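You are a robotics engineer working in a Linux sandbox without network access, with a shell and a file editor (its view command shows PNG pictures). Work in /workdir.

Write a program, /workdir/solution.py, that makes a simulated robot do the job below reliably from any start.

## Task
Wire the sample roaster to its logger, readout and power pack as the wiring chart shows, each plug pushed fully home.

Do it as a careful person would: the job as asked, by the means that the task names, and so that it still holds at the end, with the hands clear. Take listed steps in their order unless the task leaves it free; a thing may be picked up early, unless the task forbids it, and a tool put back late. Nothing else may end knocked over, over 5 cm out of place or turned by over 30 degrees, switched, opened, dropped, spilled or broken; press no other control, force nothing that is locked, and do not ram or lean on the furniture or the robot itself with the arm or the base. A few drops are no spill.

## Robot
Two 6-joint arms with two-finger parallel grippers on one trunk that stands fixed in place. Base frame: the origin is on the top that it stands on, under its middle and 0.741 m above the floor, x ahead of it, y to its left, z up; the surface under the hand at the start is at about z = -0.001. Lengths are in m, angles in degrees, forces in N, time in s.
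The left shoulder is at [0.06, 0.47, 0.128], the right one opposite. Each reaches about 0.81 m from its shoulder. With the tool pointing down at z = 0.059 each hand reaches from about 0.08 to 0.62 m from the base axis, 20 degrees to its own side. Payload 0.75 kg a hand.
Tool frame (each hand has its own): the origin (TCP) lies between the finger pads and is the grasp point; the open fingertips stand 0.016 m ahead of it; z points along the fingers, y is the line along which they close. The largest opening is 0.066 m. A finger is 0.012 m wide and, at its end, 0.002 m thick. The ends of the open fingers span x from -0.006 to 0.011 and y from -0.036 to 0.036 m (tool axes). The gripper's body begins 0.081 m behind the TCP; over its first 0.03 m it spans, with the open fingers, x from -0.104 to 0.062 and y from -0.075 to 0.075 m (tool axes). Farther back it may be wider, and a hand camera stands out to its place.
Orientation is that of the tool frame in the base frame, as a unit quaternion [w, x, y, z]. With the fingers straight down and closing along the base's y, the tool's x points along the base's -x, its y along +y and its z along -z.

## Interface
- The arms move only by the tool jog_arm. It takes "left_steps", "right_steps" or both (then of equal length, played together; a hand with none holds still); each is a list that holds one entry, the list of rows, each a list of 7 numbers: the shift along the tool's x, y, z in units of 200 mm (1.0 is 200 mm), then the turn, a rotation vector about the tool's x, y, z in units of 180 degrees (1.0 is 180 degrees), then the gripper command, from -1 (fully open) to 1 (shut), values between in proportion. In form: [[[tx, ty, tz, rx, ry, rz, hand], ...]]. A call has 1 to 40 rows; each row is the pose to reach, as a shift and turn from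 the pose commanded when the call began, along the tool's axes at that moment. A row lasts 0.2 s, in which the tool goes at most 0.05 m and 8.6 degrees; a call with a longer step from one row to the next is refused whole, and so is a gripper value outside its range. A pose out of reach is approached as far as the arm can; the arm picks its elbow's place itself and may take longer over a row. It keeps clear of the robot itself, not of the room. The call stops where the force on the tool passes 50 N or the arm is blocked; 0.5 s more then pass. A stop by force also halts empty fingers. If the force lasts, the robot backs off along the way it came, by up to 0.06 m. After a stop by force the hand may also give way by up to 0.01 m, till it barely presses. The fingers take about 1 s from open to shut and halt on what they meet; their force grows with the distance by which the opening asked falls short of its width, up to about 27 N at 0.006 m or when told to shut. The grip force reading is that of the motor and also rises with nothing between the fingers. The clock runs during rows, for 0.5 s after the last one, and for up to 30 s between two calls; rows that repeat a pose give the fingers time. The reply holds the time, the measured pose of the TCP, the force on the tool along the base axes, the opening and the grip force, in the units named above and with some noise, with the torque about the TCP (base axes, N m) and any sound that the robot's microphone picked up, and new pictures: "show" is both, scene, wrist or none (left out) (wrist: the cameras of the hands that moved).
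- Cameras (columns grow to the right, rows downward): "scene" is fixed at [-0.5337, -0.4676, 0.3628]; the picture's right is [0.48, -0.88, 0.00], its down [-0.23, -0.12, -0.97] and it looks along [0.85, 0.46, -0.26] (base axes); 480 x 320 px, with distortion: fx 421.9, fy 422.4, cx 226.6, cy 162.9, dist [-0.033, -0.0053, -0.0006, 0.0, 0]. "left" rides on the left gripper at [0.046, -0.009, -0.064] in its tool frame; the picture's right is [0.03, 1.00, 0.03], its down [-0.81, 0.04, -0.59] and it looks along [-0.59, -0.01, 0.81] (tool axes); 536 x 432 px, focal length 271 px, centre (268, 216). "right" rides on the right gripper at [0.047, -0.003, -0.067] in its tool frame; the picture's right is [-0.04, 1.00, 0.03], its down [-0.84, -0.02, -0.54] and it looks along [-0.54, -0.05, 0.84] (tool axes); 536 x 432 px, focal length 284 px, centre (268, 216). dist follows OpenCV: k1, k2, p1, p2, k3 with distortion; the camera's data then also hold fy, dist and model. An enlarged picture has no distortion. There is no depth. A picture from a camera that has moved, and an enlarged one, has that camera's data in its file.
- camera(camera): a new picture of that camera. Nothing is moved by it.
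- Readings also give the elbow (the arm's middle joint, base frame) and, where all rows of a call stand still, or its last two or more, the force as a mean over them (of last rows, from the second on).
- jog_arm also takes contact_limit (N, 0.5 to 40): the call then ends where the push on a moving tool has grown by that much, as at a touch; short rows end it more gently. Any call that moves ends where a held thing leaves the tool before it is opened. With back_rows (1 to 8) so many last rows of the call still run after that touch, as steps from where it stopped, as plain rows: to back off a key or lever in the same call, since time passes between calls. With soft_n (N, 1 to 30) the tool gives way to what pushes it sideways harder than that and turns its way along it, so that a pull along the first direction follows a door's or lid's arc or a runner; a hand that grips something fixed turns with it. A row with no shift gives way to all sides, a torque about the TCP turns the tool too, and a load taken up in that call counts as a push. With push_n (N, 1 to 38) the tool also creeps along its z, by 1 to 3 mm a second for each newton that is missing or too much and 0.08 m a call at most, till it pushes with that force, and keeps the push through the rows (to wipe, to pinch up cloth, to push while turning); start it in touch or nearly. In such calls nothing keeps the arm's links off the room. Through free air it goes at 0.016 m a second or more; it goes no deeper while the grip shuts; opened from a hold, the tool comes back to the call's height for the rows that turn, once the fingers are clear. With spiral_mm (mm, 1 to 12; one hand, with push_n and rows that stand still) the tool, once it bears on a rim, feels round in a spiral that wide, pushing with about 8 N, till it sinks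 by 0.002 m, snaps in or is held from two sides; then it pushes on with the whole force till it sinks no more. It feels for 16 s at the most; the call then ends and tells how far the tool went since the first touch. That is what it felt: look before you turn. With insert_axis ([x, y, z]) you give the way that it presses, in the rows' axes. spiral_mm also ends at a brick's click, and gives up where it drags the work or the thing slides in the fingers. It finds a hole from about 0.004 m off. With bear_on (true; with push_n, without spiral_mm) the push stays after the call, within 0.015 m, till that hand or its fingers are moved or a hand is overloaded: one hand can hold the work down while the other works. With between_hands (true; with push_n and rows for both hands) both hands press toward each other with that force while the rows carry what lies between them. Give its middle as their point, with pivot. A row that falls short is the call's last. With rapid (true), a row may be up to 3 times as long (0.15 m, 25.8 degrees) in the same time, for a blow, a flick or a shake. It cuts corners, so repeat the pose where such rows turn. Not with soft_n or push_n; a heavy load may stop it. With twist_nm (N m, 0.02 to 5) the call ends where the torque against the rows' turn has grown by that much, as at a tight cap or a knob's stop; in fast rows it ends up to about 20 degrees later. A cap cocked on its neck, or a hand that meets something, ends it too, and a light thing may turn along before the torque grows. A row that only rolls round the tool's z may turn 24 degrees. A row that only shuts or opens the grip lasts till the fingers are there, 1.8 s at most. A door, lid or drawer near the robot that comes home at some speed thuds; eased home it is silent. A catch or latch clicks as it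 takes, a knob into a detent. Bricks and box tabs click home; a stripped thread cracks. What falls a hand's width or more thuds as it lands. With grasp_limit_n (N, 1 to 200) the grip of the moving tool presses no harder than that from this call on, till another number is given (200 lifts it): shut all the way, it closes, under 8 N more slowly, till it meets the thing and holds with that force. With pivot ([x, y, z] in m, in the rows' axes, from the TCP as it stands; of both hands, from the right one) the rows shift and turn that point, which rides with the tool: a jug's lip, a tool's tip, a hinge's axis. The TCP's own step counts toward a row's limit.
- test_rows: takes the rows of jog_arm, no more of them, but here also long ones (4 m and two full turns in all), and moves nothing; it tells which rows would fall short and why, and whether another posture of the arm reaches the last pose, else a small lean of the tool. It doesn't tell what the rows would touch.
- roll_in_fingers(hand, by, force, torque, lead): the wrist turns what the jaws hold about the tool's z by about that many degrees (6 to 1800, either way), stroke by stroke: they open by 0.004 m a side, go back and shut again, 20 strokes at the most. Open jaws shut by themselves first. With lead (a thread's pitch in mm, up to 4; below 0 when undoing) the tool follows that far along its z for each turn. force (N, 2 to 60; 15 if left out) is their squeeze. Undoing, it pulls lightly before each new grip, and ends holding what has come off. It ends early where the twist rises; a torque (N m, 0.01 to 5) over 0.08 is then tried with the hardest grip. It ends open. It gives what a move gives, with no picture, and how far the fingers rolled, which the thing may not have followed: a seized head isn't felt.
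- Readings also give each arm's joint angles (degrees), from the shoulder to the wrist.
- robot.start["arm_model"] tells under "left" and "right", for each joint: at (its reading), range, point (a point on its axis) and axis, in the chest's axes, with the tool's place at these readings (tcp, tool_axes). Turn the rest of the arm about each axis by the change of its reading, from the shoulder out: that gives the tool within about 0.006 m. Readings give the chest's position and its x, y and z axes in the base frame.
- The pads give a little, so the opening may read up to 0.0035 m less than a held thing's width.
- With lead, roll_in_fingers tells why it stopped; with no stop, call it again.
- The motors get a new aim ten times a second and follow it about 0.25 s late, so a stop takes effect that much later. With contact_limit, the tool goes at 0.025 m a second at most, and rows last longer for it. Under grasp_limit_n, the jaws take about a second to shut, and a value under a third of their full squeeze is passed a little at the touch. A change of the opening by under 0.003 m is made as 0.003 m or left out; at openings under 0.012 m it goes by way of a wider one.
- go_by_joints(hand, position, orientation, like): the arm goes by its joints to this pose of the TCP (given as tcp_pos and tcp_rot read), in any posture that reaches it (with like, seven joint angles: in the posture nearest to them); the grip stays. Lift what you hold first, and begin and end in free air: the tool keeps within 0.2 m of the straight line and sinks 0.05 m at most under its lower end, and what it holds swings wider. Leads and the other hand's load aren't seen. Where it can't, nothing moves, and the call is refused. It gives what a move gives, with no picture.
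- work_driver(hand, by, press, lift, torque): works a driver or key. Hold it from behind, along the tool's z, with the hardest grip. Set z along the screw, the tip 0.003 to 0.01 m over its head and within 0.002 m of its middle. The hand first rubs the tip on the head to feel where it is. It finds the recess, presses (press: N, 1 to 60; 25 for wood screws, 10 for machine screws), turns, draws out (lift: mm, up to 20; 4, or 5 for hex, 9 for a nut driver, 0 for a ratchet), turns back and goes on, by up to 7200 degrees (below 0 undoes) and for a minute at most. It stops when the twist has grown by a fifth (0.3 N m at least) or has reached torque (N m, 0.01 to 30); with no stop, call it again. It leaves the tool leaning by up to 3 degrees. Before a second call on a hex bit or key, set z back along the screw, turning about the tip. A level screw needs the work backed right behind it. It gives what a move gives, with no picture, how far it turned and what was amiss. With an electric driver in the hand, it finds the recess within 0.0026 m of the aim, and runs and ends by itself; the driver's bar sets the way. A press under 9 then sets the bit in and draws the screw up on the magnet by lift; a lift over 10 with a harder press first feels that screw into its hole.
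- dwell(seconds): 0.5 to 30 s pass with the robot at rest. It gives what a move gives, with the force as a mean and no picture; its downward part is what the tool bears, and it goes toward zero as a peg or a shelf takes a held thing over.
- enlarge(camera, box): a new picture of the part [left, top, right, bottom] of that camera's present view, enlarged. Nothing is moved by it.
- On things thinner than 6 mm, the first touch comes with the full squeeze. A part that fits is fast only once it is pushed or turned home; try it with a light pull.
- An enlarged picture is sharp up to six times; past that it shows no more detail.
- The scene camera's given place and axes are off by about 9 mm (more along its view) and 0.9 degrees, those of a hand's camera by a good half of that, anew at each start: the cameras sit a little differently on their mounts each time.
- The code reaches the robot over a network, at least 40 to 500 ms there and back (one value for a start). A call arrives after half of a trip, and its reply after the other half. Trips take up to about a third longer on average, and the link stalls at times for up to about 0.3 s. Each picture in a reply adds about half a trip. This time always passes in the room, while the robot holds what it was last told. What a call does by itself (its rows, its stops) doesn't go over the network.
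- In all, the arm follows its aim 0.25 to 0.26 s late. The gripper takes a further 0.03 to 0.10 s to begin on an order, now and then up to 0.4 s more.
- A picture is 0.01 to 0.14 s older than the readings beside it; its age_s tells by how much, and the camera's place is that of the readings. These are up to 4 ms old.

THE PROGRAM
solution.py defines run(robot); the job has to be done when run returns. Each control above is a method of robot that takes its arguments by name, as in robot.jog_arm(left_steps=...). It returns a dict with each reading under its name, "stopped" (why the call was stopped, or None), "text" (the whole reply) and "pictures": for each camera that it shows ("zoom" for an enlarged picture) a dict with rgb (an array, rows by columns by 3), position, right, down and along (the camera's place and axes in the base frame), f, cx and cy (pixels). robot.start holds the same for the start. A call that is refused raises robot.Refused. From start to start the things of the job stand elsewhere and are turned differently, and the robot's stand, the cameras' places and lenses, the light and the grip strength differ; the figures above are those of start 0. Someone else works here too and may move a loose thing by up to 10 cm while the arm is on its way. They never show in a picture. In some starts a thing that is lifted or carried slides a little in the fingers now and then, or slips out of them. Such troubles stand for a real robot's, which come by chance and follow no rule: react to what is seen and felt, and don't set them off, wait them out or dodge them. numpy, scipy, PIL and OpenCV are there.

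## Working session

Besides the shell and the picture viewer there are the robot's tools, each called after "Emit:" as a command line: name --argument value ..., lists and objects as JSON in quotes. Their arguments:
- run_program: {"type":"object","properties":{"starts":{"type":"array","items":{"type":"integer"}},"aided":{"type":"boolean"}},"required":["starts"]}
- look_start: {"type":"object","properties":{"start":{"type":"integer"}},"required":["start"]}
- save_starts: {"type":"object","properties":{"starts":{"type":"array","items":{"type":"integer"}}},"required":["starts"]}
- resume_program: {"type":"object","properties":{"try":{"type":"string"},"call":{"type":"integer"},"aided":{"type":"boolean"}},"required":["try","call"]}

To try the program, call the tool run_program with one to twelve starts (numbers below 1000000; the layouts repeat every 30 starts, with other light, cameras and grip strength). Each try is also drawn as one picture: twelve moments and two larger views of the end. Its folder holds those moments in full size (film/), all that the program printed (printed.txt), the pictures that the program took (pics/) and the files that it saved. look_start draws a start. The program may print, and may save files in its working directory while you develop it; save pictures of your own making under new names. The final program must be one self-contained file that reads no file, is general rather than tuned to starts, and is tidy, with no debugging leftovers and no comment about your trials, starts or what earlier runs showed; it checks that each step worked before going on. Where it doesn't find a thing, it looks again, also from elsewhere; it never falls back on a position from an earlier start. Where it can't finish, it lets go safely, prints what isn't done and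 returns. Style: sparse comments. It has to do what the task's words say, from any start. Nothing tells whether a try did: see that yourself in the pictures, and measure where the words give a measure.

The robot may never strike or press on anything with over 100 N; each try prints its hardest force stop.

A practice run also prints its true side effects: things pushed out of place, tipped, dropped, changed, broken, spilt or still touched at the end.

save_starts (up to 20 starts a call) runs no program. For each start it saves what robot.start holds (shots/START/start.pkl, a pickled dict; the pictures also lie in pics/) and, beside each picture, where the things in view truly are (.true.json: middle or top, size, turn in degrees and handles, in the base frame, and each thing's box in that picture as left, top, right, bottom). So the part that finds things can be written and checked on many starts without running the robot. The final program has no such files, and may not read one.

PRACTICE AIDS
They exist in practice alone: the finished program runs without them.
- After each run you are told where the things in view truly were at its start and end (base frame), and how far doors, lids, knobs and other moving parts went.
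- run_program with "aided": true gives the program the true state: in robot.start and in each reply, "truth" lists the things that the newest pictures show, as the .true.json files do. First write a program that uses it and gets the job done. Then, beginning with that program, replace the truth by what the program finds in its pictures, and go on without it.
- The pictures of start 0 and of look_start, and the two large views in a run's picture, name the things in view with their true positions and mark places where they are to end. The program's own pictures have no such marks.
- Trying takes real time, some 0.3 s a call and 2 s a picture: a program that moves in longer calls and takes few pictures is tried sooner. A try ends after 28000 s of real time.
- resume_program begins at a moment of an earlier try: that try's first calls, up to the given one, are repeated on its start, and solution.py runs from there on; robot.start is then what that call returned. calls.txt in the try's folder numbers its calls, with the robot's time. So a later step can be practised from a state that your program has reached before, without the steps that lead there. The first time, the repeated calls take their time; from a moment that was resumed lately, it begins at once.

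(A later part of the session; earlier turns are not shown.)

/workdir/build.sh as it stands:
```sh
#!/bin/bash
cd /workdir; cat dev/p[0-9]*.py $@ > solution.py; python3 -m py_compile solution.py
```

```bash
cd /workdir && cat dev/p6_bench.py dev/zdev.py dev/devlib.py tmp/t7.py tmp/show.py tmp/map.py tmp/ed.py
```

```text
# ---------------------------------------------------------------- what lies on the bench

CORD_RADIUS = 0.0022


def rolled(frame, angle):
    return frame @ pose(turn([angle, 0, 0]))


def patch(rear, front, right, left, step=0.001):
    x, y = np.mgrid[rear:front + step / 2:step, right:left + step / 2:step].reshape(2, -1)
    return np.c_[x, y, np.zeros_like(x)]


class Plug:
    def __init__(self, colour, frame):
        self.colour, self.frame = colour, frame

    @property
    def place(self):
        return self.frame[:3, 3]

    def upright(self):
        """The frame for gripping: y across the two sides that stand steepest, and not far from level."""
        roll = np.arctan2(self.frame[2, 1], self.frame[2, 2])
        return rolled(self.frame, np.clip((roll + np.pi / 4) % (np.pi / 2) - np.pi / 4, -0.2, 0.2) - roll)


class Bench:
    """The loose plugs, and a map of the leads' colours with a millimetre a cell, as last seen."""

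    CORNER = np.array([-0.6, -1.0])

    def __init__(self, work, views):
        self.work, self.plugs, self.mistakes, self.scales = work, [], [], []
        self.marks = np.zeros((1800, 2000), np.uint8)
        self.lost_at = {}
        for view in views:
            self.note(view)

    @property
    def scale(self):
        return np.median(self.scales or [1.015])

    def marks_at(self, places, colour):
        """Which of the places the lead of this colour takes up, and which the other leads."""
        cells = np.round((places[..., :2] - self.CORNER) * 1000).astype(int)
        marks = self.marks[cells[..., 0], cells[..., 1]]
        own = marks == COLOURS.index(colour) + 1
        return own, (marks > 0) & ~own

    def clutter(self, frame, area, colour):
        return self.marks_at(apply(frame, area), colour)[1].mean()

    def loose(self, colour):
        return [plug for plug in self.plugs if plug.colour == colour]

    def trace(self, plug, length):
        """Frames 5 mm apart along the plug's cord, with x toward the plug."""
        line = patch(-0.014, -0.002, -0.001, 0.001)
        flanks = np.r_[line + [0, 0.007, 0], line - [0, 0.007, 0]]
        frames = [level_pose(apply(plug.frame, [-0.017, 0, 0]), heading(plug.frame[:3, 0]))]
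        sure = 0
        while len(frames) * 0.005 <= length and len(frames) < sure + 5:
            trials = []
            for bend in (0, -7, 7, -15, 15, -25, 25, -38, 38):
                frame = frames[-1] @ level_pose((0, 0, 0), bend)
                on, beside = (self.marks_at(apply(frame, area), plug.colour)[0].mean() for area in (line, flanks))
                trials.append((on - beside - abs(bend) / 200, frame))
            merit, frame = max(trials, key=lambda trial: trial[0])
            frames[-1:] = frame, shifted(frame, -0.005 * frame[:3, 0])
            if merit > 0.35:
                sure = len(frames) - 1
        return frames[:sure]

    def note(self, view):
        work = self.work
        top = Top(view, work.level + BODY[2], work.white[view.arm], work.fronts)
        row, column = np.round((top.corner[:2] - self.CORNER) * 1000).astype(int)
        marks = self.marks[row:row + 600, column:column + 600]
        marks[top.seen] = 0
        for number, colour in enumerate(COLOURS):
            marks[top.leads[colour]] = number + 1
        expected = [plug for plug in self.plugs if top.shows(plug.place, 0.03)]
        self.plugs = [plug for plug in self.plugs if plug not in expected]
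        seated = [(socket.colour, view.onto(view.project(socket.place - BODY[0] * work.ahead), top.corner, UP))
                  for socket in work.sockets if socket.filled]
        for colour in COLOURS:
            for _, frame in sorted(top.plugs(colour), key=lambda found: -found[0]):
                known = seated + self.mistakes + [(plug.colour, plug.place) for plug in self.plugs]
                if not top.shows(frame[:3, 3], 0.014) or any(
                        other == colour and norm(place - frame[:3, 3]) < 0.016 for other, place in known):
                    continue
                both = [Plug(colour, frame @ level_pose((0, 0, 0), flip)) for flip in (0, 180)]
                cords = [len(self.trace(plug, 0.03)) for plug in both]
                if max(cords) >= 3:
                    self.plugs.append(both[np.argmax(cords)])
        for plug in expected:
            if all(norm(other.place - plug.place) > 0.03 for other in self.loose(plug.colour)):
                self.lost_at[plug.colour] = plug.place
        keep('top', [view], plugs=[(p.colour, p.frame) for p in self.plugs])
        return top

    def look_down(self, place, arm, aside=0):
        """Looks at a place from above, with this arm if it can."""
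        work = self.work
        for arm in sorted(work.arms, key=lambda other: other is not arm):
            for dip, distance, turned in itertools.product((82, 72, 95, 108, 62), (0.22, 0.18),
                                                           (aside, -25, 25, -55, -90)):
                tool = watch_pose(arm, place, work.yaw + turned * arm.side, dip, distance, 16)
                if work.admits(arm, tool, WIDE, 0.02):
                    work.travel(arm, tool, WIDE)
                    return self.note(arm.look())
        return None

    def search(self, wanted, looks):
        """Looks over the bench until as many plugs of each colour are known as are wanted."""
        work = self.work
        places = apply(work.fronts, patch(-0.56, -0.02, -0.78, 0.78, 0.06)) + (work.level + BODY[2]) * UP
        places = places[(places[:, 0] > -0.04) & (np.abs(places[:, 1]) < np.where(places[:, 0] < 0.17, 0.37, 0.58))]
        for _ in range(looks):
            missing = [colour for colour in wanted if len(self.loose(colour)) < wanted[colour]]
            if not missing or not len(places):
                return
            known = [plug.place for plug in self.loose(missing[0])]
            if known and missing[0] not in self.lost_at:
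                cost = np.abs(norm(places - known[0]) - 0.4)
            else:
                cost = norm(places - self.lost_at.get(missing[0], [0.25, 0, 0]))
            lead = np.argwhere(self.marks[::3, ::3] == COLOURS.index(missing[0]) + 1) * 0.003 + self.CORNER
            if len(lead):
                cost += norm(places[:, None, :2] - lead).min(1)
            place = places[cost.argmin()]
            log('search', missing, place)
            nearer = work.arms[0 if place[1] > 0 else 1]
            top = self.look_down(place, work.busy if work.busy and abs(place[1]) < 0.1 else nearer)
            places = places[norm(places - place) > 0]
            if top:
                places = places[~top.shows(places, 0.045)]

    def inspect(self, plug, arm, aside):
        """Looks closely at where the plug was last seen, and returns it as it lies now."""
        for _ in range(3):
            top = self.look_down(plug.place, arm, aside)
            near = [other for other in self.loose(plug.colour) if norm(other.place - plug.place) < 0.15]
            if not top or not near:
                self.plugs = [other for other in self.plugs if other is not plug]
                raise Trouble(f'the {plug.colour} plug is no longer where it was')
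            before, plug = plug, min(near, key=lambda other: norm(other.place - plug.place))
            if norm(plug.place - before.place) < 0.03:
                break
        view = top.view.arm.look(plug.place, 0.08)
        spread = 0.004, 0.004, 0.0015, 0.1, 0.1, 0.12, 0.003 if self.scales else 0.025
        variants = either_way(y=0.002) + either_way(roll=np.pi / 2)[:1]
        frame, _, share = fit_plug([view], plug.frame, self.scale, spread, variants)
        log('inspect', plug.colour, frame[:3, 3], round(heading(frame[:3, 0])), round(share, 2), 'd', round(self.work.local(frame[:3, 3])[0], 3))
        keep('inspect', [view], plug=frame, scale=self.scale, first=plug.frame)
        if share < 0.4:
            self.plugs.remove(plug)
            self.mistakes.append((plug.colour, plug.place))
            raise Trouble(f'what looked like a {plug.colour} plug is none')
        plug.frame = frame
        return plug


class Spy:
    def __init__(s, r): s.r = r; s.start = r.start; s.Refused = r.Refused; s.truth = None
    def __getattr__(s, n):
        def call(**k):
            o = getattr(s.r, n)(**k)
            if o.get('pictures'): s.truth = o.get('truth')
            if n == 'jog_arm':
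                x = [x for x in o['text'].split('\n') if not x.startswith(('left_', 'right_', 'chest', 't:', 'left joints', 'right joints', 'stops so far', 'heard: snap'))]
                if x: log('   ~', o['t'], [y[:90] for y in x])
            return o
        return call
_look = Arm.look
def _spy_look(s, *a, **k):
    v = _look(s, *a, **k); v.truth = getattr(s.robot, 'truth', None); return v
Arm.look = _spy_look
_run = run
def run(robot):
    keep('start', start=robot.start); _run(Spy(robot))
_survey = survey
def survey(arms):
    import glob, os
    st = arms[0].robot.start
    key = '/workdir/tmp/cache/%.4f_%.4f_%.2f.pkl' % (st['left_tcp_pos'][0], st['right_tcp_pos'][1], st['pictures']['left']['f'])
    if not os.path.exists(key):
        out = _survey(arms)
        D = {}
        with open('data.pkl', 'rb') as f:
            while f.peek(1):
                t, v, d = pickle.load(f); D[t] = v, d
        try: pickle.dump(D, open(key, 'wb'))
        except OSError as e: log(e)
        return out
    D = pickle.load(open(key, 'rb'))
    for a, (o, m) in zip(arms, D['cal'][1]['cal']): a.offset, a.mount = o, m
    keep('cal', **D['cal'][1])
    V = {k: [unpack(x, arms) for x in D[k][0]] for k in ('far', 'above', 'near', 'reading')}
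    for a in arms: a.go(parked(a))
    return interpret(arms, D['cal'][1]['points'], V['near'], V['reading'] + V['far']), V['above']
# offline helpers
import pickle, glob, sys, os, json
import numpy as np
np.set_printoptions(precision=4,suppress=True,linewidth=200)
for _f in sorted(glob.glob('/workdir/dev/p[0-9]*.py')): exec(compile(open(_f).read(),_f,'exec'))
class FakeRobot:
    def __init__(s,start): s.start=start
def save(name,rgb): cv2.imwrite('/workdir/tmp/'+name,np.clip(rgb,0,255).astype(np.uint8)[...,::-1] if rgb.ndim==3 else np.clip(rgb,0,255).astype(np.uint8))
def tile(ims,cols,name='m.png',scale=1):
    ims=[np.dstack([i]*3) if i.ndim==2 else i for i in ims]
    ims=[np.clip(i,0,255).astype(np.uint8) for i in ims]
    if scale!=1: ims=[cv2.resize(i,None,fx=scale,fy=scale,interpolation=cv2.INTER_AREA) for i in ims]
    h=max(i.shape[0] for i in ims);w=max(i.shape[1] for i in ims)
    W=np.zeros((h*((len(ims)+cols-1)//cols),w*cols,3),np.uint8)
    for k,i in enumerate(ims): W[k//cols*h:k//cols*h+i.shape[0],k%cols*w:k%cols*w+i.shape[1]]=i
    save(name,W)
def flip(im,text=None):
    im=np.ascontiguousarray(im[::-1,::-1])
    if text is not None: cv2.putText(im,str(text),(4,22),0,0.7,(0,255,255),2)
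    return im
LOGFILE=None
def load(run,calibrated=True):
    if not os.path.isdir(str(run)): run=sorted(glob.glob(f'/workdir/runs/*_start{run}'))[-1]
    R=[]
    with open(run+'/data.pkl','rb') as f:
        while True:
            try: R.append(pickle.load(f))
            except EOFError: break
    st=R[0][2]['start']; arms=[Arm(FakeRobot(st),n) for n in('left','right')]
    for t,v,d in R:
        if t=='cal' and calibrated:
            for a,(o,m) in zip(arms,d['cal']): a.offset,a.mount=o,m
    return arms,[(t,[unpack(x,arms) for x in v],d) for t,v,d in R]
def draw_fit(v,frame,scale,edge=None,kind='jack'):
    im=v.rgb.copy();e=outline(v,frame,scale)
    for p in outline_pixels(v,frame,scale,*e[:3]): cv2.circle(im,tuple(((p-.5)*16).astype(int)),16,(0,255,255),-1,cv2.LINE_AA,4)
    if edge is not None:
        for p,w in zip(edge[3],edge[4]):
            if w>.12: cv2.circle(im,tuple(((p-.5)*16).astype(int)),10,(255,0,255),-1,cv2.LINE_AA,4)
    p=v.project(apply(frame,[(BODY[0]+PIN_LENGTH[kind])*scale,0,0]));cv2.drawMarker(im,tuple(p.astype(int)),(0,255,0),0,8)
    return im
exec(open('/workdir/dev/devlib.py').read())
_log=log
def log(*a): pass
def setup(st):
    arms,R=load(f'/workdir/runs/013_start{st}'); D={t:(v,d) for t,v,d in R}
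    work=interpret(arms,D['cal'][1]['points'],D['near'][0],D['reading'][0]+D['far'][0])
    for a in arms: a.q=a.solve(parked(a))
    return arms,work,Bench(work,D['above'][0]),D
if len(sys.argv)>1:
  for st in map(int,sys.argv[1:]):
    arms,work,bench,D=setup(st); P=Planner(work,bench)
    print(st,{c[0]:len(bench.loose(c)) for c in COLOURS},'trace',[len(bench.trace(p,.2)) for p in bench.plugs],'grips',[len(P.seating_grips(s)) for s in work.sockets])
    o=[]
    while bench.plugs:
        try: p,s=P.next_pair()
        except Trouble: break
        t=time.time();c=P.choose_grip(p,s,.006);t1=time.time();tw=P.towing(p,s)
        ch=P.tried[-1][2] if c else None
        o.append(f"{p.colour[0]}{work.sockets.index(s)}:"+(f"{ch[0].name[0]}{ch[1]}{'' if not ch[3] and P.can_seat(c[0],inverse(c[1]),s) else 'L'}" if c else 'NONE')+('' if tw else '(notow)'))
        bench.plugs.remove(p);s.filled=True
    print('   ',*o,round(t1-t,1),round(time.time()-t1,1),flush=True)
exec(open('/workdir/dev/devlib.py').read())
arms,R=load(sys.argv[1])
tags=sys.argv[2].split(',') if len(sys.argv)>2 and sys.argv[2]!='-' else None
sl=eval('slice(%s)'%sys.argv[3]) if len(sys.argv)>3 else slice(None)
ims=[]
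for k,(t,vs,d) in enumerate(R):
    if tags and t not in tags or not tags and 'plug' not in d: continue
    for v in vs: ims.append((k,t,v,d))
print(len(ims)); ims=ims[sl]
out=[]
for k,t,v,d in ims:
    try: im=draw_fit(v,d['plug'],d['scale'],kind=d.get('kind','jack')) if 'plug' in d else v.rgb
    except Exception as e: im=v.rgb
    out.append(flip(cv2.resize(im,(400,322),interpolation=cv2.INTER_AREA),f'{k} {t}'))
tile(out,4)
exec(open('/workdir/dev/devlib.py').read())
# top mosaics: python3 tmp/map.py RUN slice [RUN slice ...] (slices of the kept top views)
out=[]
for run,sl in zip(sys.argv[1::2],sys.argv[2::2]):
    arms,R=load(run)
    vs=[(k,v[0]) for k,(t,v,d) in enumerate(R) if t=='top'][eval('slice(%s)'%sl)]
    x,y=np.mgrid[0.55:-0.02:-0.00125,0.48:-0.52:-0.00125]
    g=np.dstack([x,y,np.zeros_like(x)]); im=np.zeros(g.shape,np.uint8)
    for k,v in vs:
        p=v.project(g);a=g-v.place;ok=(sample(cv2.erode(v.clear(),disc(2),borderValue=0),p)>0)&(-a[...,2]>.55*norm(a))
        im[ok]=sample(v.rgb,p)[ok]
    cv2.putText(im,f'{run[-3:]} {vs[0][0]}-{vs[-1][0]}',(4,22),0,0.7,(0,255,255),2); out.append(im)
tile(out,2)
def sub(path,*pairs):
    s=open(path).read()
    for a,b in pairs:
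        assert s.count(a)==1,(path,a,s.count(a)); s=s.replace(a,b)
    open(path,'w').write(s)
def between(path,a,b,new):
    s=open(path).read(); i=s.index(a); j=s.index(b,i) if b else len(s); open(path,'w').write(s[:i]+new+s[j:])
```

```bash
cd /workdir && cat dev/p7_job.py | head -260
```

```text
# ---------------------------------------------------------------- planning

STRADDLE = 0.025
# The fingers' ends and the room between them, with a margin; y is in parts of half the opening.
JAWS = np.array([(x, y, FINGERTIP[2] - up) for up in np.arange(0, 0.04, 0.003) for y in np.linspace(-1.35, 1.35, 23)
                 for x in np.arange(-0.004 - 0.44 * up, 0.0105 + 0.26 * up, 0.0015)])
SPOT = patch(-0.03, 0.035, -0.025, 0.025, 0.002)


def grip_pose(lean, shift, reverse=False):
    """The tool in the frame of the plug that it holds."""
    tool = tool_pose((0, 0, 0), 180 * reverse, lean)
    return shifted(tool, [shift, 0, 0.0008] - apply(tool, FINGERTIP))


def roll_in_hand(held):
    return np.arctan2(-held[1, 2], held[1, 1])


class Planner:
    """Chooses the order, the grips and the places."""

    def __init__(self, work, bench):
        self.work, self.bench = work, bench
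        self.tried = []

    def sockets(self, colour, filled):
        return [socket for socket in self.work.sockets if socket.colour == colour and socket.filled == filled]

    def tip(self, socket):
        return np.array([(BODY[0] + PIN_LENGTH[socket.kind]) * self.bench.scale, 0, 0])

    def aim(self, socket, held, place):
        """The tool's pose with the tip of the held plug at that place in the socket's frame."""
        roll = roll_in_hand(held)
        held = rolled(held, -np.pi * np.round(roll / np.pi) if socket.kind == 'usb' else -roll)
        return socket.frame @ pose(place=place - self.tip(socket)) @ inverse(held)

    def can_seat(self, arm, held, socket, margin=0.003, reserve=4):
        far, home = (self.aim(socket, held, [depth, 0, 0]) for depth in (-0.024, PIN_LENGTH[socket.kind] + margin))
        return (abs(home[2, 1]) < 0.3 and -0.1 < home[:3, 2] @ self.work.ahead < 0.75
                and arm.solve(far, reserve) is not None and self.work.admits(arm, home, STRADDLE, 0.001, reserve))

    def seating_grips(self, socket):
        grips = itertools.product(self.work.arms, [grip_pose(lean, -0.003) for lean in range(10, 45, 5)])
        return [(arm, grip) for arm, grip in grips if self.can_seat(arm, inverse(grip), socket)]

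    def arm_for(self, socket):
        able = [arm for arm, _ in self.seating_grips(socket)]
        return max(self.work.arms, key=lambda arm: able.count(arm) - norm(arm.points[0] - socket.place))

    def course(self, plug, socket):
        """Roughly how the plug's lead will run once the plug is in the socket."""
        mates = [other.frame for other in self.bench.loose(plug.colour) if other is not plug]
        seated = [apply(each.frame, [[-0.02, 0, 0], [-0.2, 0, 0]]) for each in self.sockets(plug.colour, True)]
        ends = seated + [apply(frame, [[-0.02, 0, 0], [-0.12, 0, 0]]) for frame in mates + [plug.frame]]
        controls = np.r_[apply(socket.frame, [[-0.02, 0, 0], [-0.2, 0, 0]]), ends[0][::-1]]
        t = np.linspace(0, 1, 40)
        return np.c_[(1 - t) ** 3, 3 * t * (1 - t) ** 2, 3 * t ** 2 * (1 - t), t ** 3] @ controls

    def next_pair(self):
        """The plug nearest to the instruments first, unless its lead would then lie on other loose plugs."""
        pairs = []
        for plug in self.bench.plugs:
            sockets = self.sockets(plug.colour, False)
            if not sockets:
                continue
            x, y, _ = self.work.local(plug.place)
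            mates = [self.work.local(other.place)[1] for other in self.bench.loose(plug.colour) if other is not plug]
            socket = sockets[0 if (y > np.mean(mates) if mates else plug.frame[1, 0] > 0) else -1]
            course = self.course(plug, socket)
            risk = sum(np.exp(-(norm((course - other.place)[:, :2]).min() / 0.04) ** 2)
                       for other in self.bench.plugs if other.colour != plug.colour)
            pairs.append((-x + 0.15 * risk + 0.05 * socket.setbacks, plug, socket))
        if not pairs:
            self.bench.mistakes = []
            raise Trouble('no plug is found for the sockets that are left')
        return min(pairs, key=lambda pair: pair[0])[1:]

    def hindrance(self, tool, opening, colour, own_width):
        """How much of the room that the fingers need is taken up by leads."""
        points = JAWS * [1, opening / 2, 1]
        height = np.interp(self.work.local(tool[:3, 3])[0], [-0.12, -0.06], [0.014, 0.03])
        points = points[apply(tool, points)[:, 2] < self.work.level + height]
        own, others = self.bench.marks_at(apply(tool, points), colour)
        return np.mean(others | own & (np.abs(points[:, 1]) > own_width / 2 + 0.005)) if len(points) else 0.0

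    def choose_grip(self, plug, socket, tolerance):
        """The best arm and grip, by preference one that also suits the socket; None if there is none."""
        tried = [choice for colour, place, choice in self.tried
                 if colour == plug.colour and norm(place - plug.place) < 0.015]
        options, favourite = [], self.arm_for(socket)
        for choice in itertools.product(self.work.arms, (30, 25, 35, 20, 40, 15, 10, 0, -15, -25),
                                        (0, -0.004, 0.003, -0.008, 0.008), (False, True)):
            arm, lean, shift, reverse = choice
            tool = plug.upright() @ grip_pose(lean, shift, reverse)
            hindrance = self.hindrance(tool, STRADDLE, plug.colour, 2 * BODY[1])
            if (hindrance > tolerance or tool[2, 0] < -0.72 or arm.solve(shifted(tool, 0.04 * UP), 3) is None
                    or not self.work.admits(arm, tool, STRADDLE, 0.003)):
                continue
            direct = not reverse and self.can_seat(arm, inverse(tool) @ plug.frame, socket)
            again = sum((arm is other[0]) * (0.2 + 0.2 * (abs(lean - other[1]) < 8)) + 0.2 * (shift == other[2])
                        for other in tried)
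            options.append((10 * hindrance + abs(lean - 29) / 80 + abs(shift) * 25 + 0.05 * (arm is not favourite)
                            + (not direct) + 0.2 * reverse + again, choice))
        if not options:
            return None
        cost, choice = min(options, key=lambda option: option[0])
        log('grip', round(cost, 2), choice[0].name, *choice[1:])
        self.tried.append((plug.colour, plug.place, choice))
        return choice[0], grip_pose(*choice[1:])

    def spot_cost(self, spot, origin, socket):
        """What speaks against leaving the socket's plug there."""
        place = spot[:3, 3]
        x, y, _ = self.work.local(place)
        if x > -0.06 or y > self.work.row[0, 1] or any(
                norm(place - other.place) > max(0.24, norm(origin - other.place) - 0.02)
                for other in self.sockets(socket.colour, True)):
            return np.inf
        return 0.2 * norm(place - socket.place) + 3 * self.bench.clutter(spot, SPOT, socket.colour)

    def within_grasp(self, spot, grips):
        return any(all(self.work.admits(arm, spot @ level_pose(lift * UP, swing) @ grip, STRADDLE, 0.008)
                       for swing, lift in ((20, 0.05), (-20, 0.05), (0, 0))) for arm, grip in grips)

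    def resting_pose(self, arm, held, socket):
        """Where to lay the held plug so that it can be taken to its socket: the tool's pose and the plug's."""
        work, now = self.work, arm.tool() @ held
        square = rolled(held, -roll_in_hand(held))
        square = rolled(square, np.pi * (square[2, 2] > 0))
        tip_over = socket.kind == 'usb' and abs(np.sin(roll_in_hand(held))) > 0.7
        spots, yaw = [], (heading(now[:3, 0]) - work.yaw + 180) % 360 - 180
        for x, y in patch(-0.28, -0.08, -0.24, 0.24, 0.025)[:, :2] + [0, work.local(now[:3, 3])[1]]:
            place = apply(work.fronts, [x, y, work.level + BODY[2] * self.bench.scale])
            for part in (1, 0.6, 0.3, 0):
                spot = level_pose(place, work.yaw + part * yaw)
                cost = self.spot_cost(spot, now[:3, 3], socket) + 0.5 * norm(place - now[:3, 3])
                spots.append((cost + abs(part * yaw) / 4000, spot))
        spots = [spot for cost, spot in sorted(spots, key=lambda entry: entry[0]) if cost < np.inf]
        for grips in (self.seating_grips(socket), [(other, grip_pose(0, 0)) for other in work.arms]):
            for spot, tilt in itertools.product(spots, (0.8, -0.8) if tip_over else (0,)):
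                tool = shifted(rolled(spot, tilt), (0.014 if tilt else 0.002) * UP) @ inverse(square)
                if work.admits(arm, tool, STRADDLE, 0.01) and self.within_grasp(spot, grips):
                    on_the_way = [heading(arm.tool(q)[:3, :3] @ held[:3, 0])
                                  for q in np.linspace(arm.q, arm.solve(tool), 9)]
                    if np.abs(np.unwrap([work.yaw] + on_the_way, period=360) - work.yaw)[-1] < 180:
                        return tool, spot
        raise Trouble(f'there is no free spot for the {socket.colour} plug')

    def towing(self, plug, socket):
        """An arm, where it takes the plug's cord, where it pulls it to and where the plug will be; or None."""
        work, options, holds = self.work, [], {}
        cord = self.bench.trace(plug, 0.2)
        for number, frame in list(enumerate(cord))[1::2]:
            chord = (frame[:3, 3] - plug.place) * [1, 1, 0]
            for swing, length in itertools.product(range(-90, 91, 30), (0.04, 0.06, 0.09, 0.12)):
                pull = length * turn(UP * np.radians(swing)) @ unit(chord)
                spot = level_pose(plug.place + chord + pull - norm(chord) * unit(chord + pull), heading(-chord - pull))
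                track = level_pose(frame[:3, 3], heading(pull)), patch(0, length, -0.008, 0.008, 0.002)
                options.append((self.spot_cost(spot, plug.place, socket) + norm(chord) + 0.3 * length
                                + abs(swing) / 2000 + 0.3 * self.bench.clutter(*track, plug.colour), number, pull, spot))
            holds[number] = []
            for lean, reverse in itertools.product((5, 18, -10, 30, -22), (False, True)):
                tool = frame @ grip_pose(lean, 0, reverse)
                lowest = apply(tool, FINGER[0])[:, 2].min()
                tool = shifted(tool, (work.level - lowest) * UP)
                if self.hindrance(tool, 0.02, plug.colour, 2 * CORD_RADIUS) < 0.003:
                    holds[number] += [(arm, tool) for arm in sorted(work.arms, key=lambda arm: arm is not work.busy)
                                      if all(work.admits(arm, shifted(tool, up * UP), 0.02, 0.004) for up in (0, 0.04))]
        grips = [(arm, grip_pose(lean, 0, reverse)) for arm in work.arms for lean in (0, 25) for reverse in (0, 1)]
        for cost, number, pull, spot in sorted(options, key=lambda option: option[0]):
            for arm, tool in holds[number] if cost < np.inf else []:
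                end = shifted(tool, pull + 0.012 * UP)
                if work.admits(arm, end, STRADDLE, 0.008) and self.within_grasp(spot, grips):
                    log('tow', round(cost, 2), number, arm.name, pull.round(3))
                    return arm, tool, end, spot
        return None

    def raking(self, plug):
        """An arm and where the heels of its fingertips get behind a plug that lies by the instruments; or None."""
        work, heel = self.work, FINGER[0][1]
        top = apply(plug.frame, CORNERS * BODY * self.bench.scale)[:, 2].max()
        arms = sorted(work.arms, key=lambda arm: norm(arm.points[0] - plug.place))
        for beyond, aside, arm, lean in itertools.product(np.arange(0.018, -0.008, -0.002), (0, -20, 20), arms,
                                                          (24, 30, 18)):
            tool = tool_pose((0, 0, 0), work.yaw + aside * arm.side, lean)
            place = np.r_[(plug.place + beyond * work.ahead)[:2], top - (0.007 if beyond > 0.011 else 0.004)]
            tool = shifted(tool, place - apply(tool, heel))
            end = shifted(tool, -(0.05 + max(beyond - 0.01, 0)) * work.ahead)
            if all(work.admits(arm, each, 0.012, 0.002) for each in (tool, shifted(tool, 0.03 * UP), end)):
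                log('rake', round(beyond, 3), aside, arm.name, lean)
                return arm, tool, end
        return None


class Mouth:
    """Where a socket's mouth is felt to be, relative to where it was seen along this ray."""

    FUNNEL = 0.002

    def __init__(self, ray):
        draws = np.random.default_rng(0).normal(size=(3000, 4))
        self.places = 0.0014 * draws[:, 3:] * ray + 0.0006 * draws[:, :3]
        self.weights = np.ones(len(draws))

    def best(self):
        near = norm(self.places[:300, None, 1:] - self.places[:, 1:]) < 0.001
        return np.average(self.places, axis=0, weights=self.weights * near[(near @ self.weights).argmax()])

    def missed(self, tip):
        depth, off = (tip - self.places)[:, 0], norm((tip - self.places)[:, 1:])
        self.weights *= 0.03 + np.exp(-((depth - np.maximum(self.FUNNEL - off, 0)) / 0.0008) ** 2)
        self.weights *= np.interp(off, [0.0008, 0.0016], [0.2, 1])


# ---------------------------------------------------------------- the job

class Wiring:
    def __init__(self, work, bench):
        self.work, self.bench, self.plan = work, bench, Planner(work, bench)
        self.held = None

    def descend(self, arm, tool, opening):
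        self.work.travel(arm, shifted(tool, 0.03 * UP), opening)
        arm.run_up(shifted(tool, 0.014 * UP), -0.016 * UP, 1)
        arm.run_up(tool, -0.026 * UP)
        log('  down', (tool[:3, :3].T @ (arm.tool() - tool)[:3, 3] * 1000).round(1))

    def take(self, plug, arm, grip):
        bench, views = self.bench, []
        for height in (0.04, 0.014):
            hover = shifted(plug.upright() @ grip, height * UP)
            if views:
                arm.opening = STRADDLE
                arm.run_up(hover, -0.024 * UP, 1)
            else:
                self.work.travel(arm, hover, 0.032)
            views.append(arm.look(plug.place, 0.07))
            spread = 0.003, 0.003, 0.0015, 0.1, 0.1, 0.06, 0.003 if len(bench.scales) > 2 else 0.03
            frame, scale, share = fit_plug(views, plug.frame, bench.scale, spread,
                                           either_way(x=0.003) + either_way(roll=np.pi / 2)[:1] + either_way(roll=0.7))
            log('  hover', ((frame - plug.frame)[:3, 3] * 1000).round(1), frame[2, :3].round(2), round(scale, 3), round(share, 2), 'z', round((frame[2, 3] - self.work.level) * 1000, 1))
            keep('hover', views[-1:], plug=frame, scale=scale, first=plug.frame)
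            tool = Plug(plug.colour, frame).upright() @ grip
            if share < 0.5 or not self.work.admits(arm, tool, STRADDLE, 0.0001, 0):
                raise Trouble(f'the {plug.colour} plug does not lie as it seemed to')
            plug.frame = frame
        if share > 0.85:
            bench.scales.append(scale)
        arm.run_up(tool, -0.028 * UP)
        miss = apply(arm.tool(), FINGERTIP) - apply(tool, FINGERTIP)
        log('  miss', (miss @ plug.upright()[:3, :3] * 1000).round(1))
        if norm(miss) > 0.004:
            raise Trouble(f'the fingers do not get down beside the {plug.colour} plug')
        arm.set_fingers(0)
        width = arm.width / bench.scale
        log('  shut', round(width * 1000, 1))
```

```bash
cd /workdir && cat dev/p7_job.py | tail -n +261
```

```text
        if not 2 * BODY[2] - 0.0035 < width < 2 * BODY[1] + 0.0007:
            raise Trouble(f'the fingers do not hold the {plug.colour} plug alone')
        held = inverse(arm.tool()) @ plug.frame
        held[1, 3] = 0
        self.held = rolled(held, np.pi / 2 * (width < 2 * BODY[2] + 0.0005) - roll_in_hand(held))
        bench.plugs.remove(plug)
        nose = patch(0, 0.035, -0.009, 0.009)
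        if bench.clutter(plug.upright(), nose, plug.colour) > 0.02 or self.work.local(apply(frame, nose))[:, 0].max() > 0:
            drawn = shifted(tool, 0.003 * UP - 0.035 * unit(frame[:3, 0] * [1, 1, 0]))
            if self.work.admits(arm, drawn, arm.width, 0.002, 0):
                arm.go(drawn, step=0.01)

    def see_held(self, arm):
        """Measures how the plug sits in the fingers."""
        if arm.width < 0.008:
            raise Trouble('the plug has slipped out')
        view = arm.look(apply(arm.tool() @ self.held, [0.005, 0, 0]), 0.058)
        frame, _, share = fit_plug([view], view.tool @ self.held, self.bench.scale,
                                   (0.003, 0.0025, 0.0025, 0.06, 0.15, 0.15, 1e-4),
                                   either_way(pitch=0.35, x=0.006, z=0.004, yaw=0.35), 0.004)
        held = inverse(view.tool) @ frame
        log('  held', (held[:3, 3] * 1000).round(1), np.degrees(turn_vector(self.held[:3, :3].T @ held[:3, :3])).round(1), round(share, 2))
        keep('held', [view], plug=frame, scale=self.bench.scale, first=view.tool @ self.held)
        if share < 0.55:
            raise Trouble('the plug does not sit well in the fingers')
        self.held = inverse(view.tool) @ frame
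        return view

    def carry(self, arm, goal, back):
        """Turns the plug early on its way, so that the slack of its lead goes away from the instruments."""
        work, start, ways = self.work, arm.tool(), []
        for height, away in ((0.075, back), (0.085, 0.15), (0.1, -1)):
            first, last = work.raised(arm, start, height, away), work.raised(arm, goal, height, away)
            turned = work.raised(arm, pose(goal[:3, :3], (0.7 * first + 0.3 * last)[:3, 3]), height, away)
            lifted, above = work.raised(arm, start, 0.045, -1), work.raised(arm, goal, height, -1)
            ways += [[lifted, first, *middle, last, above, goal] for middle in ([turned], [])]
        work.take_way(arm, ways, arm.width, 0.025)

    def let_go(self, arm):
        self.held = None
        arm.set_fingers(STRADDLE, 2)
        tool = arm.tool()
        ways = [[self.work.raised(arm, shifted(tool, 0.04 * way), 0, -1)] for way in (unit(UP - tool[:3, 2]), UP)]
        self.work.take_way(arm, ways, STRADDLE, 0.015)

    def lay_down(self, arm, socket):
        tool, spot = self.plan.resting_pose(arm, self.held, socket)
        log('lay down', spot[:3, 3], round(heading(spot[:3, 0])))
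        self.carry(arm, tool, 0.07)
        self.bench.plugs.append(Plug(socket.colour, spot))
        self.let_go(arm)

    def tow(self, plug, arm, tool, end, spot):
        """Draws a plug by its cord out from under other leads."""
        self.descend(arm, tool, 0.02)
        keep('tow', [arm.look(apply(tool, FINGERTIP), 0.07)])
        arm.set_fingers(0)
        log('  cord', round(arm.width * 1000, 1))
        if not 0.001 < arm.width < 0.008:
            raise Trouble(f'the fingers do not hold the {plug.colour} cord alone')
        arm.go(shifted(tool, 0.008 * UP), end, step=0.012)
        plug.frame = spot
        self.let_go(arm)

    def rake(self, plug, arm, tool, end):
        self.descend(arm, tool, 0.012)
        arm.go(end, step=0.008)
        plug.frame = shifted(plug.frame, -0.025 * self.work.ahead)
        arm.go(self.work.raised(arm, end, 0.06, -1), step=0.015)

    def tip_in(self, arm, socket):
        return apply(inverse(socket.frame) @ arm.tool() @ self.held, self.plan.tip(socket))

    def push(self, arm, socket, mouth):
        """Presses the held plug in as long as its pin finds the way. True if it is in."""
        pin, force = PIN_LENGTH[socket.kind] * self.bench.scale, 10
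        while force < 42 and not socket.snapped:
            depth, *off = self.tip_in(arm, socket) - mouth
            entered = depth > Mouth.FUNNEL + 0.0013
            if not entered and (force > 18 or norm(off) > 0.002 or force > 10 and depth < 0.001):
                return False
            socket.snapped = arm.press(force * socket.frame[:3, 0], apply(self.held, self.plan.tip(socket)),
                                       np.clip(pin - depth, 0.001, 0.004) if entered else 0.002)
            log('    press', force, (self.tip_in(arm, socket) * 1000).round(1), '*' * socket.snapped)
            progress = self.tip_in(arm, socket)[0] - mouth[0] - depth
            force += 7.5 * (progress < 0.0025)
            if depth + progress > pin + 0.002:
                break
        if not socket.snapped:
            self.see_held(arm)
        return socket.snapped or self.tip_in(arm, socket)[0] > Mouth.FUNNEL + 0.002

    def insert(self, arm, socket):
        ready, run = np.array([-0.022, 0, -0.002]), 0.016 * socket.frame[:3, 0]
        socket.snapped = False
        self.carry(arm, self.plan.aim(socket, self.held, ready), 0.1)
        for _ in range(2):
            view = self.see_held(arm)
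            sight = socket.sight(view)
            log('  sight', None if sight is None else (apply(inverse(socket.frame), sight) * 1000).round(2))
            if sight is not None:
                socket.frame[:3, 3] = sight
            if not self.plan.can_seat(arm, self.held, socket, 0, 0):
                raise Trouble('the plug has slid too far in the fingers')
            mouth = Mouth(-unit(apply(inverse(socket.frame), view.place)))
            arm.run_up(self.plan.aim(socket, self.held, [-0.007, 0, 0]), run, 1)
            for _ in range(4):
                best = mouth.best()
                for depth, trust in ((-0.004, 0.6), (0.0012, 0)):
                    arm.run_up(self.plan.aim(socket, self.held, best + [depth, 0, 0]), run, trust)
                    log('    advance' if depth > 0 else '    before', (self.tip_in(arm, socket) * 1000).round(1), 'for', *(best * 1000).round(1))
                if self.push(arm, socket, best):
                    socket.filled = True
                    return
                mouth.missed(self.tip_in(arm, socket))
            arm.go(self.plan.aim(socket, self.held, ready), step=0.006)
        raise Trouble(f'the {socket.colour} plug does not go in')

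    def seated_gap(self, arm, socket):
        """How far the socket's plug stands off its front, or None if no plug is seen there."""
        scale, view = self.bench.scale, arm.look(apply(socket.frame, [-0.016, 0, 0]), 0.06)
        home = socket.frame @ pose(place=[-BODY[0] * scale, 0, 0])
        variants = [(x, 0, 0, roll, 0, 0) for roll in (0, np.pi / 2, 0.8, -0.8) for x in (0, -0.003, -0.007)]
        frame, _, share = fit_plug([view], home, scale, (0.003, 0.001, 1e-4, 0.15, 0.02, 0.02, 0.005), variants[1:], 0.003)
        gap = -apply(inverse(home), frame[:3, 3])[0]
        log('  gap', socket.colour, round(gap * 1000, 1), round(share, 2))
        keep('seated', [view], plug=frame, scale=scale)
        return gap if share > 0.5 else None

    def shove(self, socket, gap):
        """Pushes a plug that stands proud home by its back, with the fingers shut on its strain relief."""
        arm = self.plan.arm_for(socket)
        back = socket.frame @ pose(place=[-2 * BODY[0] * self.bench.scale - gap, 0, -0.0035])
        tools = [tool for tool in (back @ grip_pose(lean, -0.0075) for lean in (32, 26, 38, 20, 14, 8))
                 if all(arm.solve(shifted(tool, up * UP), 1) is not None for up in (0, 0.05))]
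        if not tools:
            raise Trouble(f'no hand can push the {socket.colour} plug home')
        self.descend(arm, tools[0], 0.016)
        arm.set_fingers(0)
        log('  shove', round(arm.width * 1000, 1))
        for force in (12, 20, 27, 33, 39):
            snapped = arm.press(force * socket.frame[:3, 0], FINGER[0][0], 0.003)
            log('    shove', force, (apply(inverse(back) @ arm.tool(), FINGER[0][0]) * 1000).round(1), snapped)
            if snapped:
                socket.snapped = True
                break
        self.let_go(arm)

    def make_sure(self, arm, socket):
        """Checks that the socket's plug is home, and pushes it there if it stands proud."""
        for count in range(3):
            gap = self.seated_gap(arm, socket)
            if gap is None or gap > (0.0025 if socket.snapped else 0.0005):
                top = self.bench.look_down(socket.place - 0.02 * self.work.ahead, arm)
                gap = self.seated_gap(top.view.arm, socket) if top else gap
            socket.filled = gap is not None
            socket.home = socket.filled and gap < (0.002 if socket.snapped else 0.001 if count else -1)
            if socket.home or not socket.filled or count == 2:
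                return
            self.shove(socket, gap)
            arm = self.work.busy

    def serve(self, plug, socket):
        """One go at getting this plug into this socket, or at least to a better place."""
        plan = self.plan
        plug = self.bench.inspect(plug, plan.arm_for(socket), (0, -25, 25)[socket.setbacks % 3])
        choice = plan.choose_grip(plug, socket, 0.006)
        if choice is None:
            rake = self.work.local(plug.place)[0] > -0.05 and socket.setbacks % 2 == 0 and plan.raking(plug)
            if rake:
                return self.rake(plug, *rake)
            tow = plan.towing(plug, socket)
            if tow:
                return self.tow(plug, *tow)
            choice = plan.choose_grip(plug, socket, 0.02 * socket.setbacks)
            if choice is None:
                raise Trouble(f'no hand can get at the {plug.colour} plug')
        arm, grip = choice
        self.take(plug, arm, grip)
        if grip[0, 0] > 0 or not plan.can_seat(arm, self.held, socket, 0.0005, 1):
            return self.lay_down(arm, socket)
        self.insert(arm, socket)
        self.let_go(arm)
        self.make_sure(arm, socket)

    def recover(self, socket):
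        arm = self.work.busy
        if arm is None:
            return
        try:
            if self.held is not None:
                self.bench.lost_at[socket.colour] = arm.tool()[:3, 3]
                if arm.width > 0.002:
                    arm.go(self.work.raised(arm, arm.tool(), 0, 0.06), step=0.008)
                    return self.lay_down(arm, socket)
        except Trouble as trouble:
            log('!! recover', trouble)
        try:
            if self.held is not None or self.work.local(arm.tool()[:3, 3])[2] < 0.07:
                self.let_go(arm)
        except Trouble as trouble:
            log('!! recover', trouble)

    def wire(self):
        sockets = self.work.sockets
        for _ in range(26):
            if all(socket.filled for socket in sockets):
                break
            socket = None
            try:
                wanted = {colour: len(self.plan.sockets(colour, False)) for colour in COLOURS}
                self.bench.search(wanted, 4 if any(wanted[plug.colour] for plug in self.bench.plugs) else 40)
                plug, socket = self.plan.next_pair()
                log('== next', plug.colour, sockets.index(socket))
                self.serve(plug, socket)
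            except Trouble as trouble:
                log('!! trouble', trouble)
                if socket:
                    socket.setbacks += 1
                self.recover(socket)
        log('RESULT', ''.join('+' if s.home else '?' if s.filled else '-' for s in sockets))
        for socket in sockets:
            if socket.filled:
                top = self.bench.look_down(socket.place - 0.02 * self.work.ahead, self.plan.arm_for(socket))
                if top: self.seated_gap(top.view.arm, socket)
                else: log('no view')
        self.work.retire()


def run(robot):
    work, views = survey([Arm(robot, name) for name in ('left', 'right')])
    Wiring(work, Bench(work, views)).wire()
```

```bash
cd /workdir && ./build.sh dev/zdev.py && ls tmp/cache | wc -l && ls runs | tail -20
```

```text
11
013_start122
013_start123
013_start124
013_start125
013_start126
013_start127
013_start128
013_start129
013_start130
013_start131
014_start120
014_start121
014_start123
014_start124
014_start125
014_start128
015_start121
015_start124
015_start128
016_start125
```

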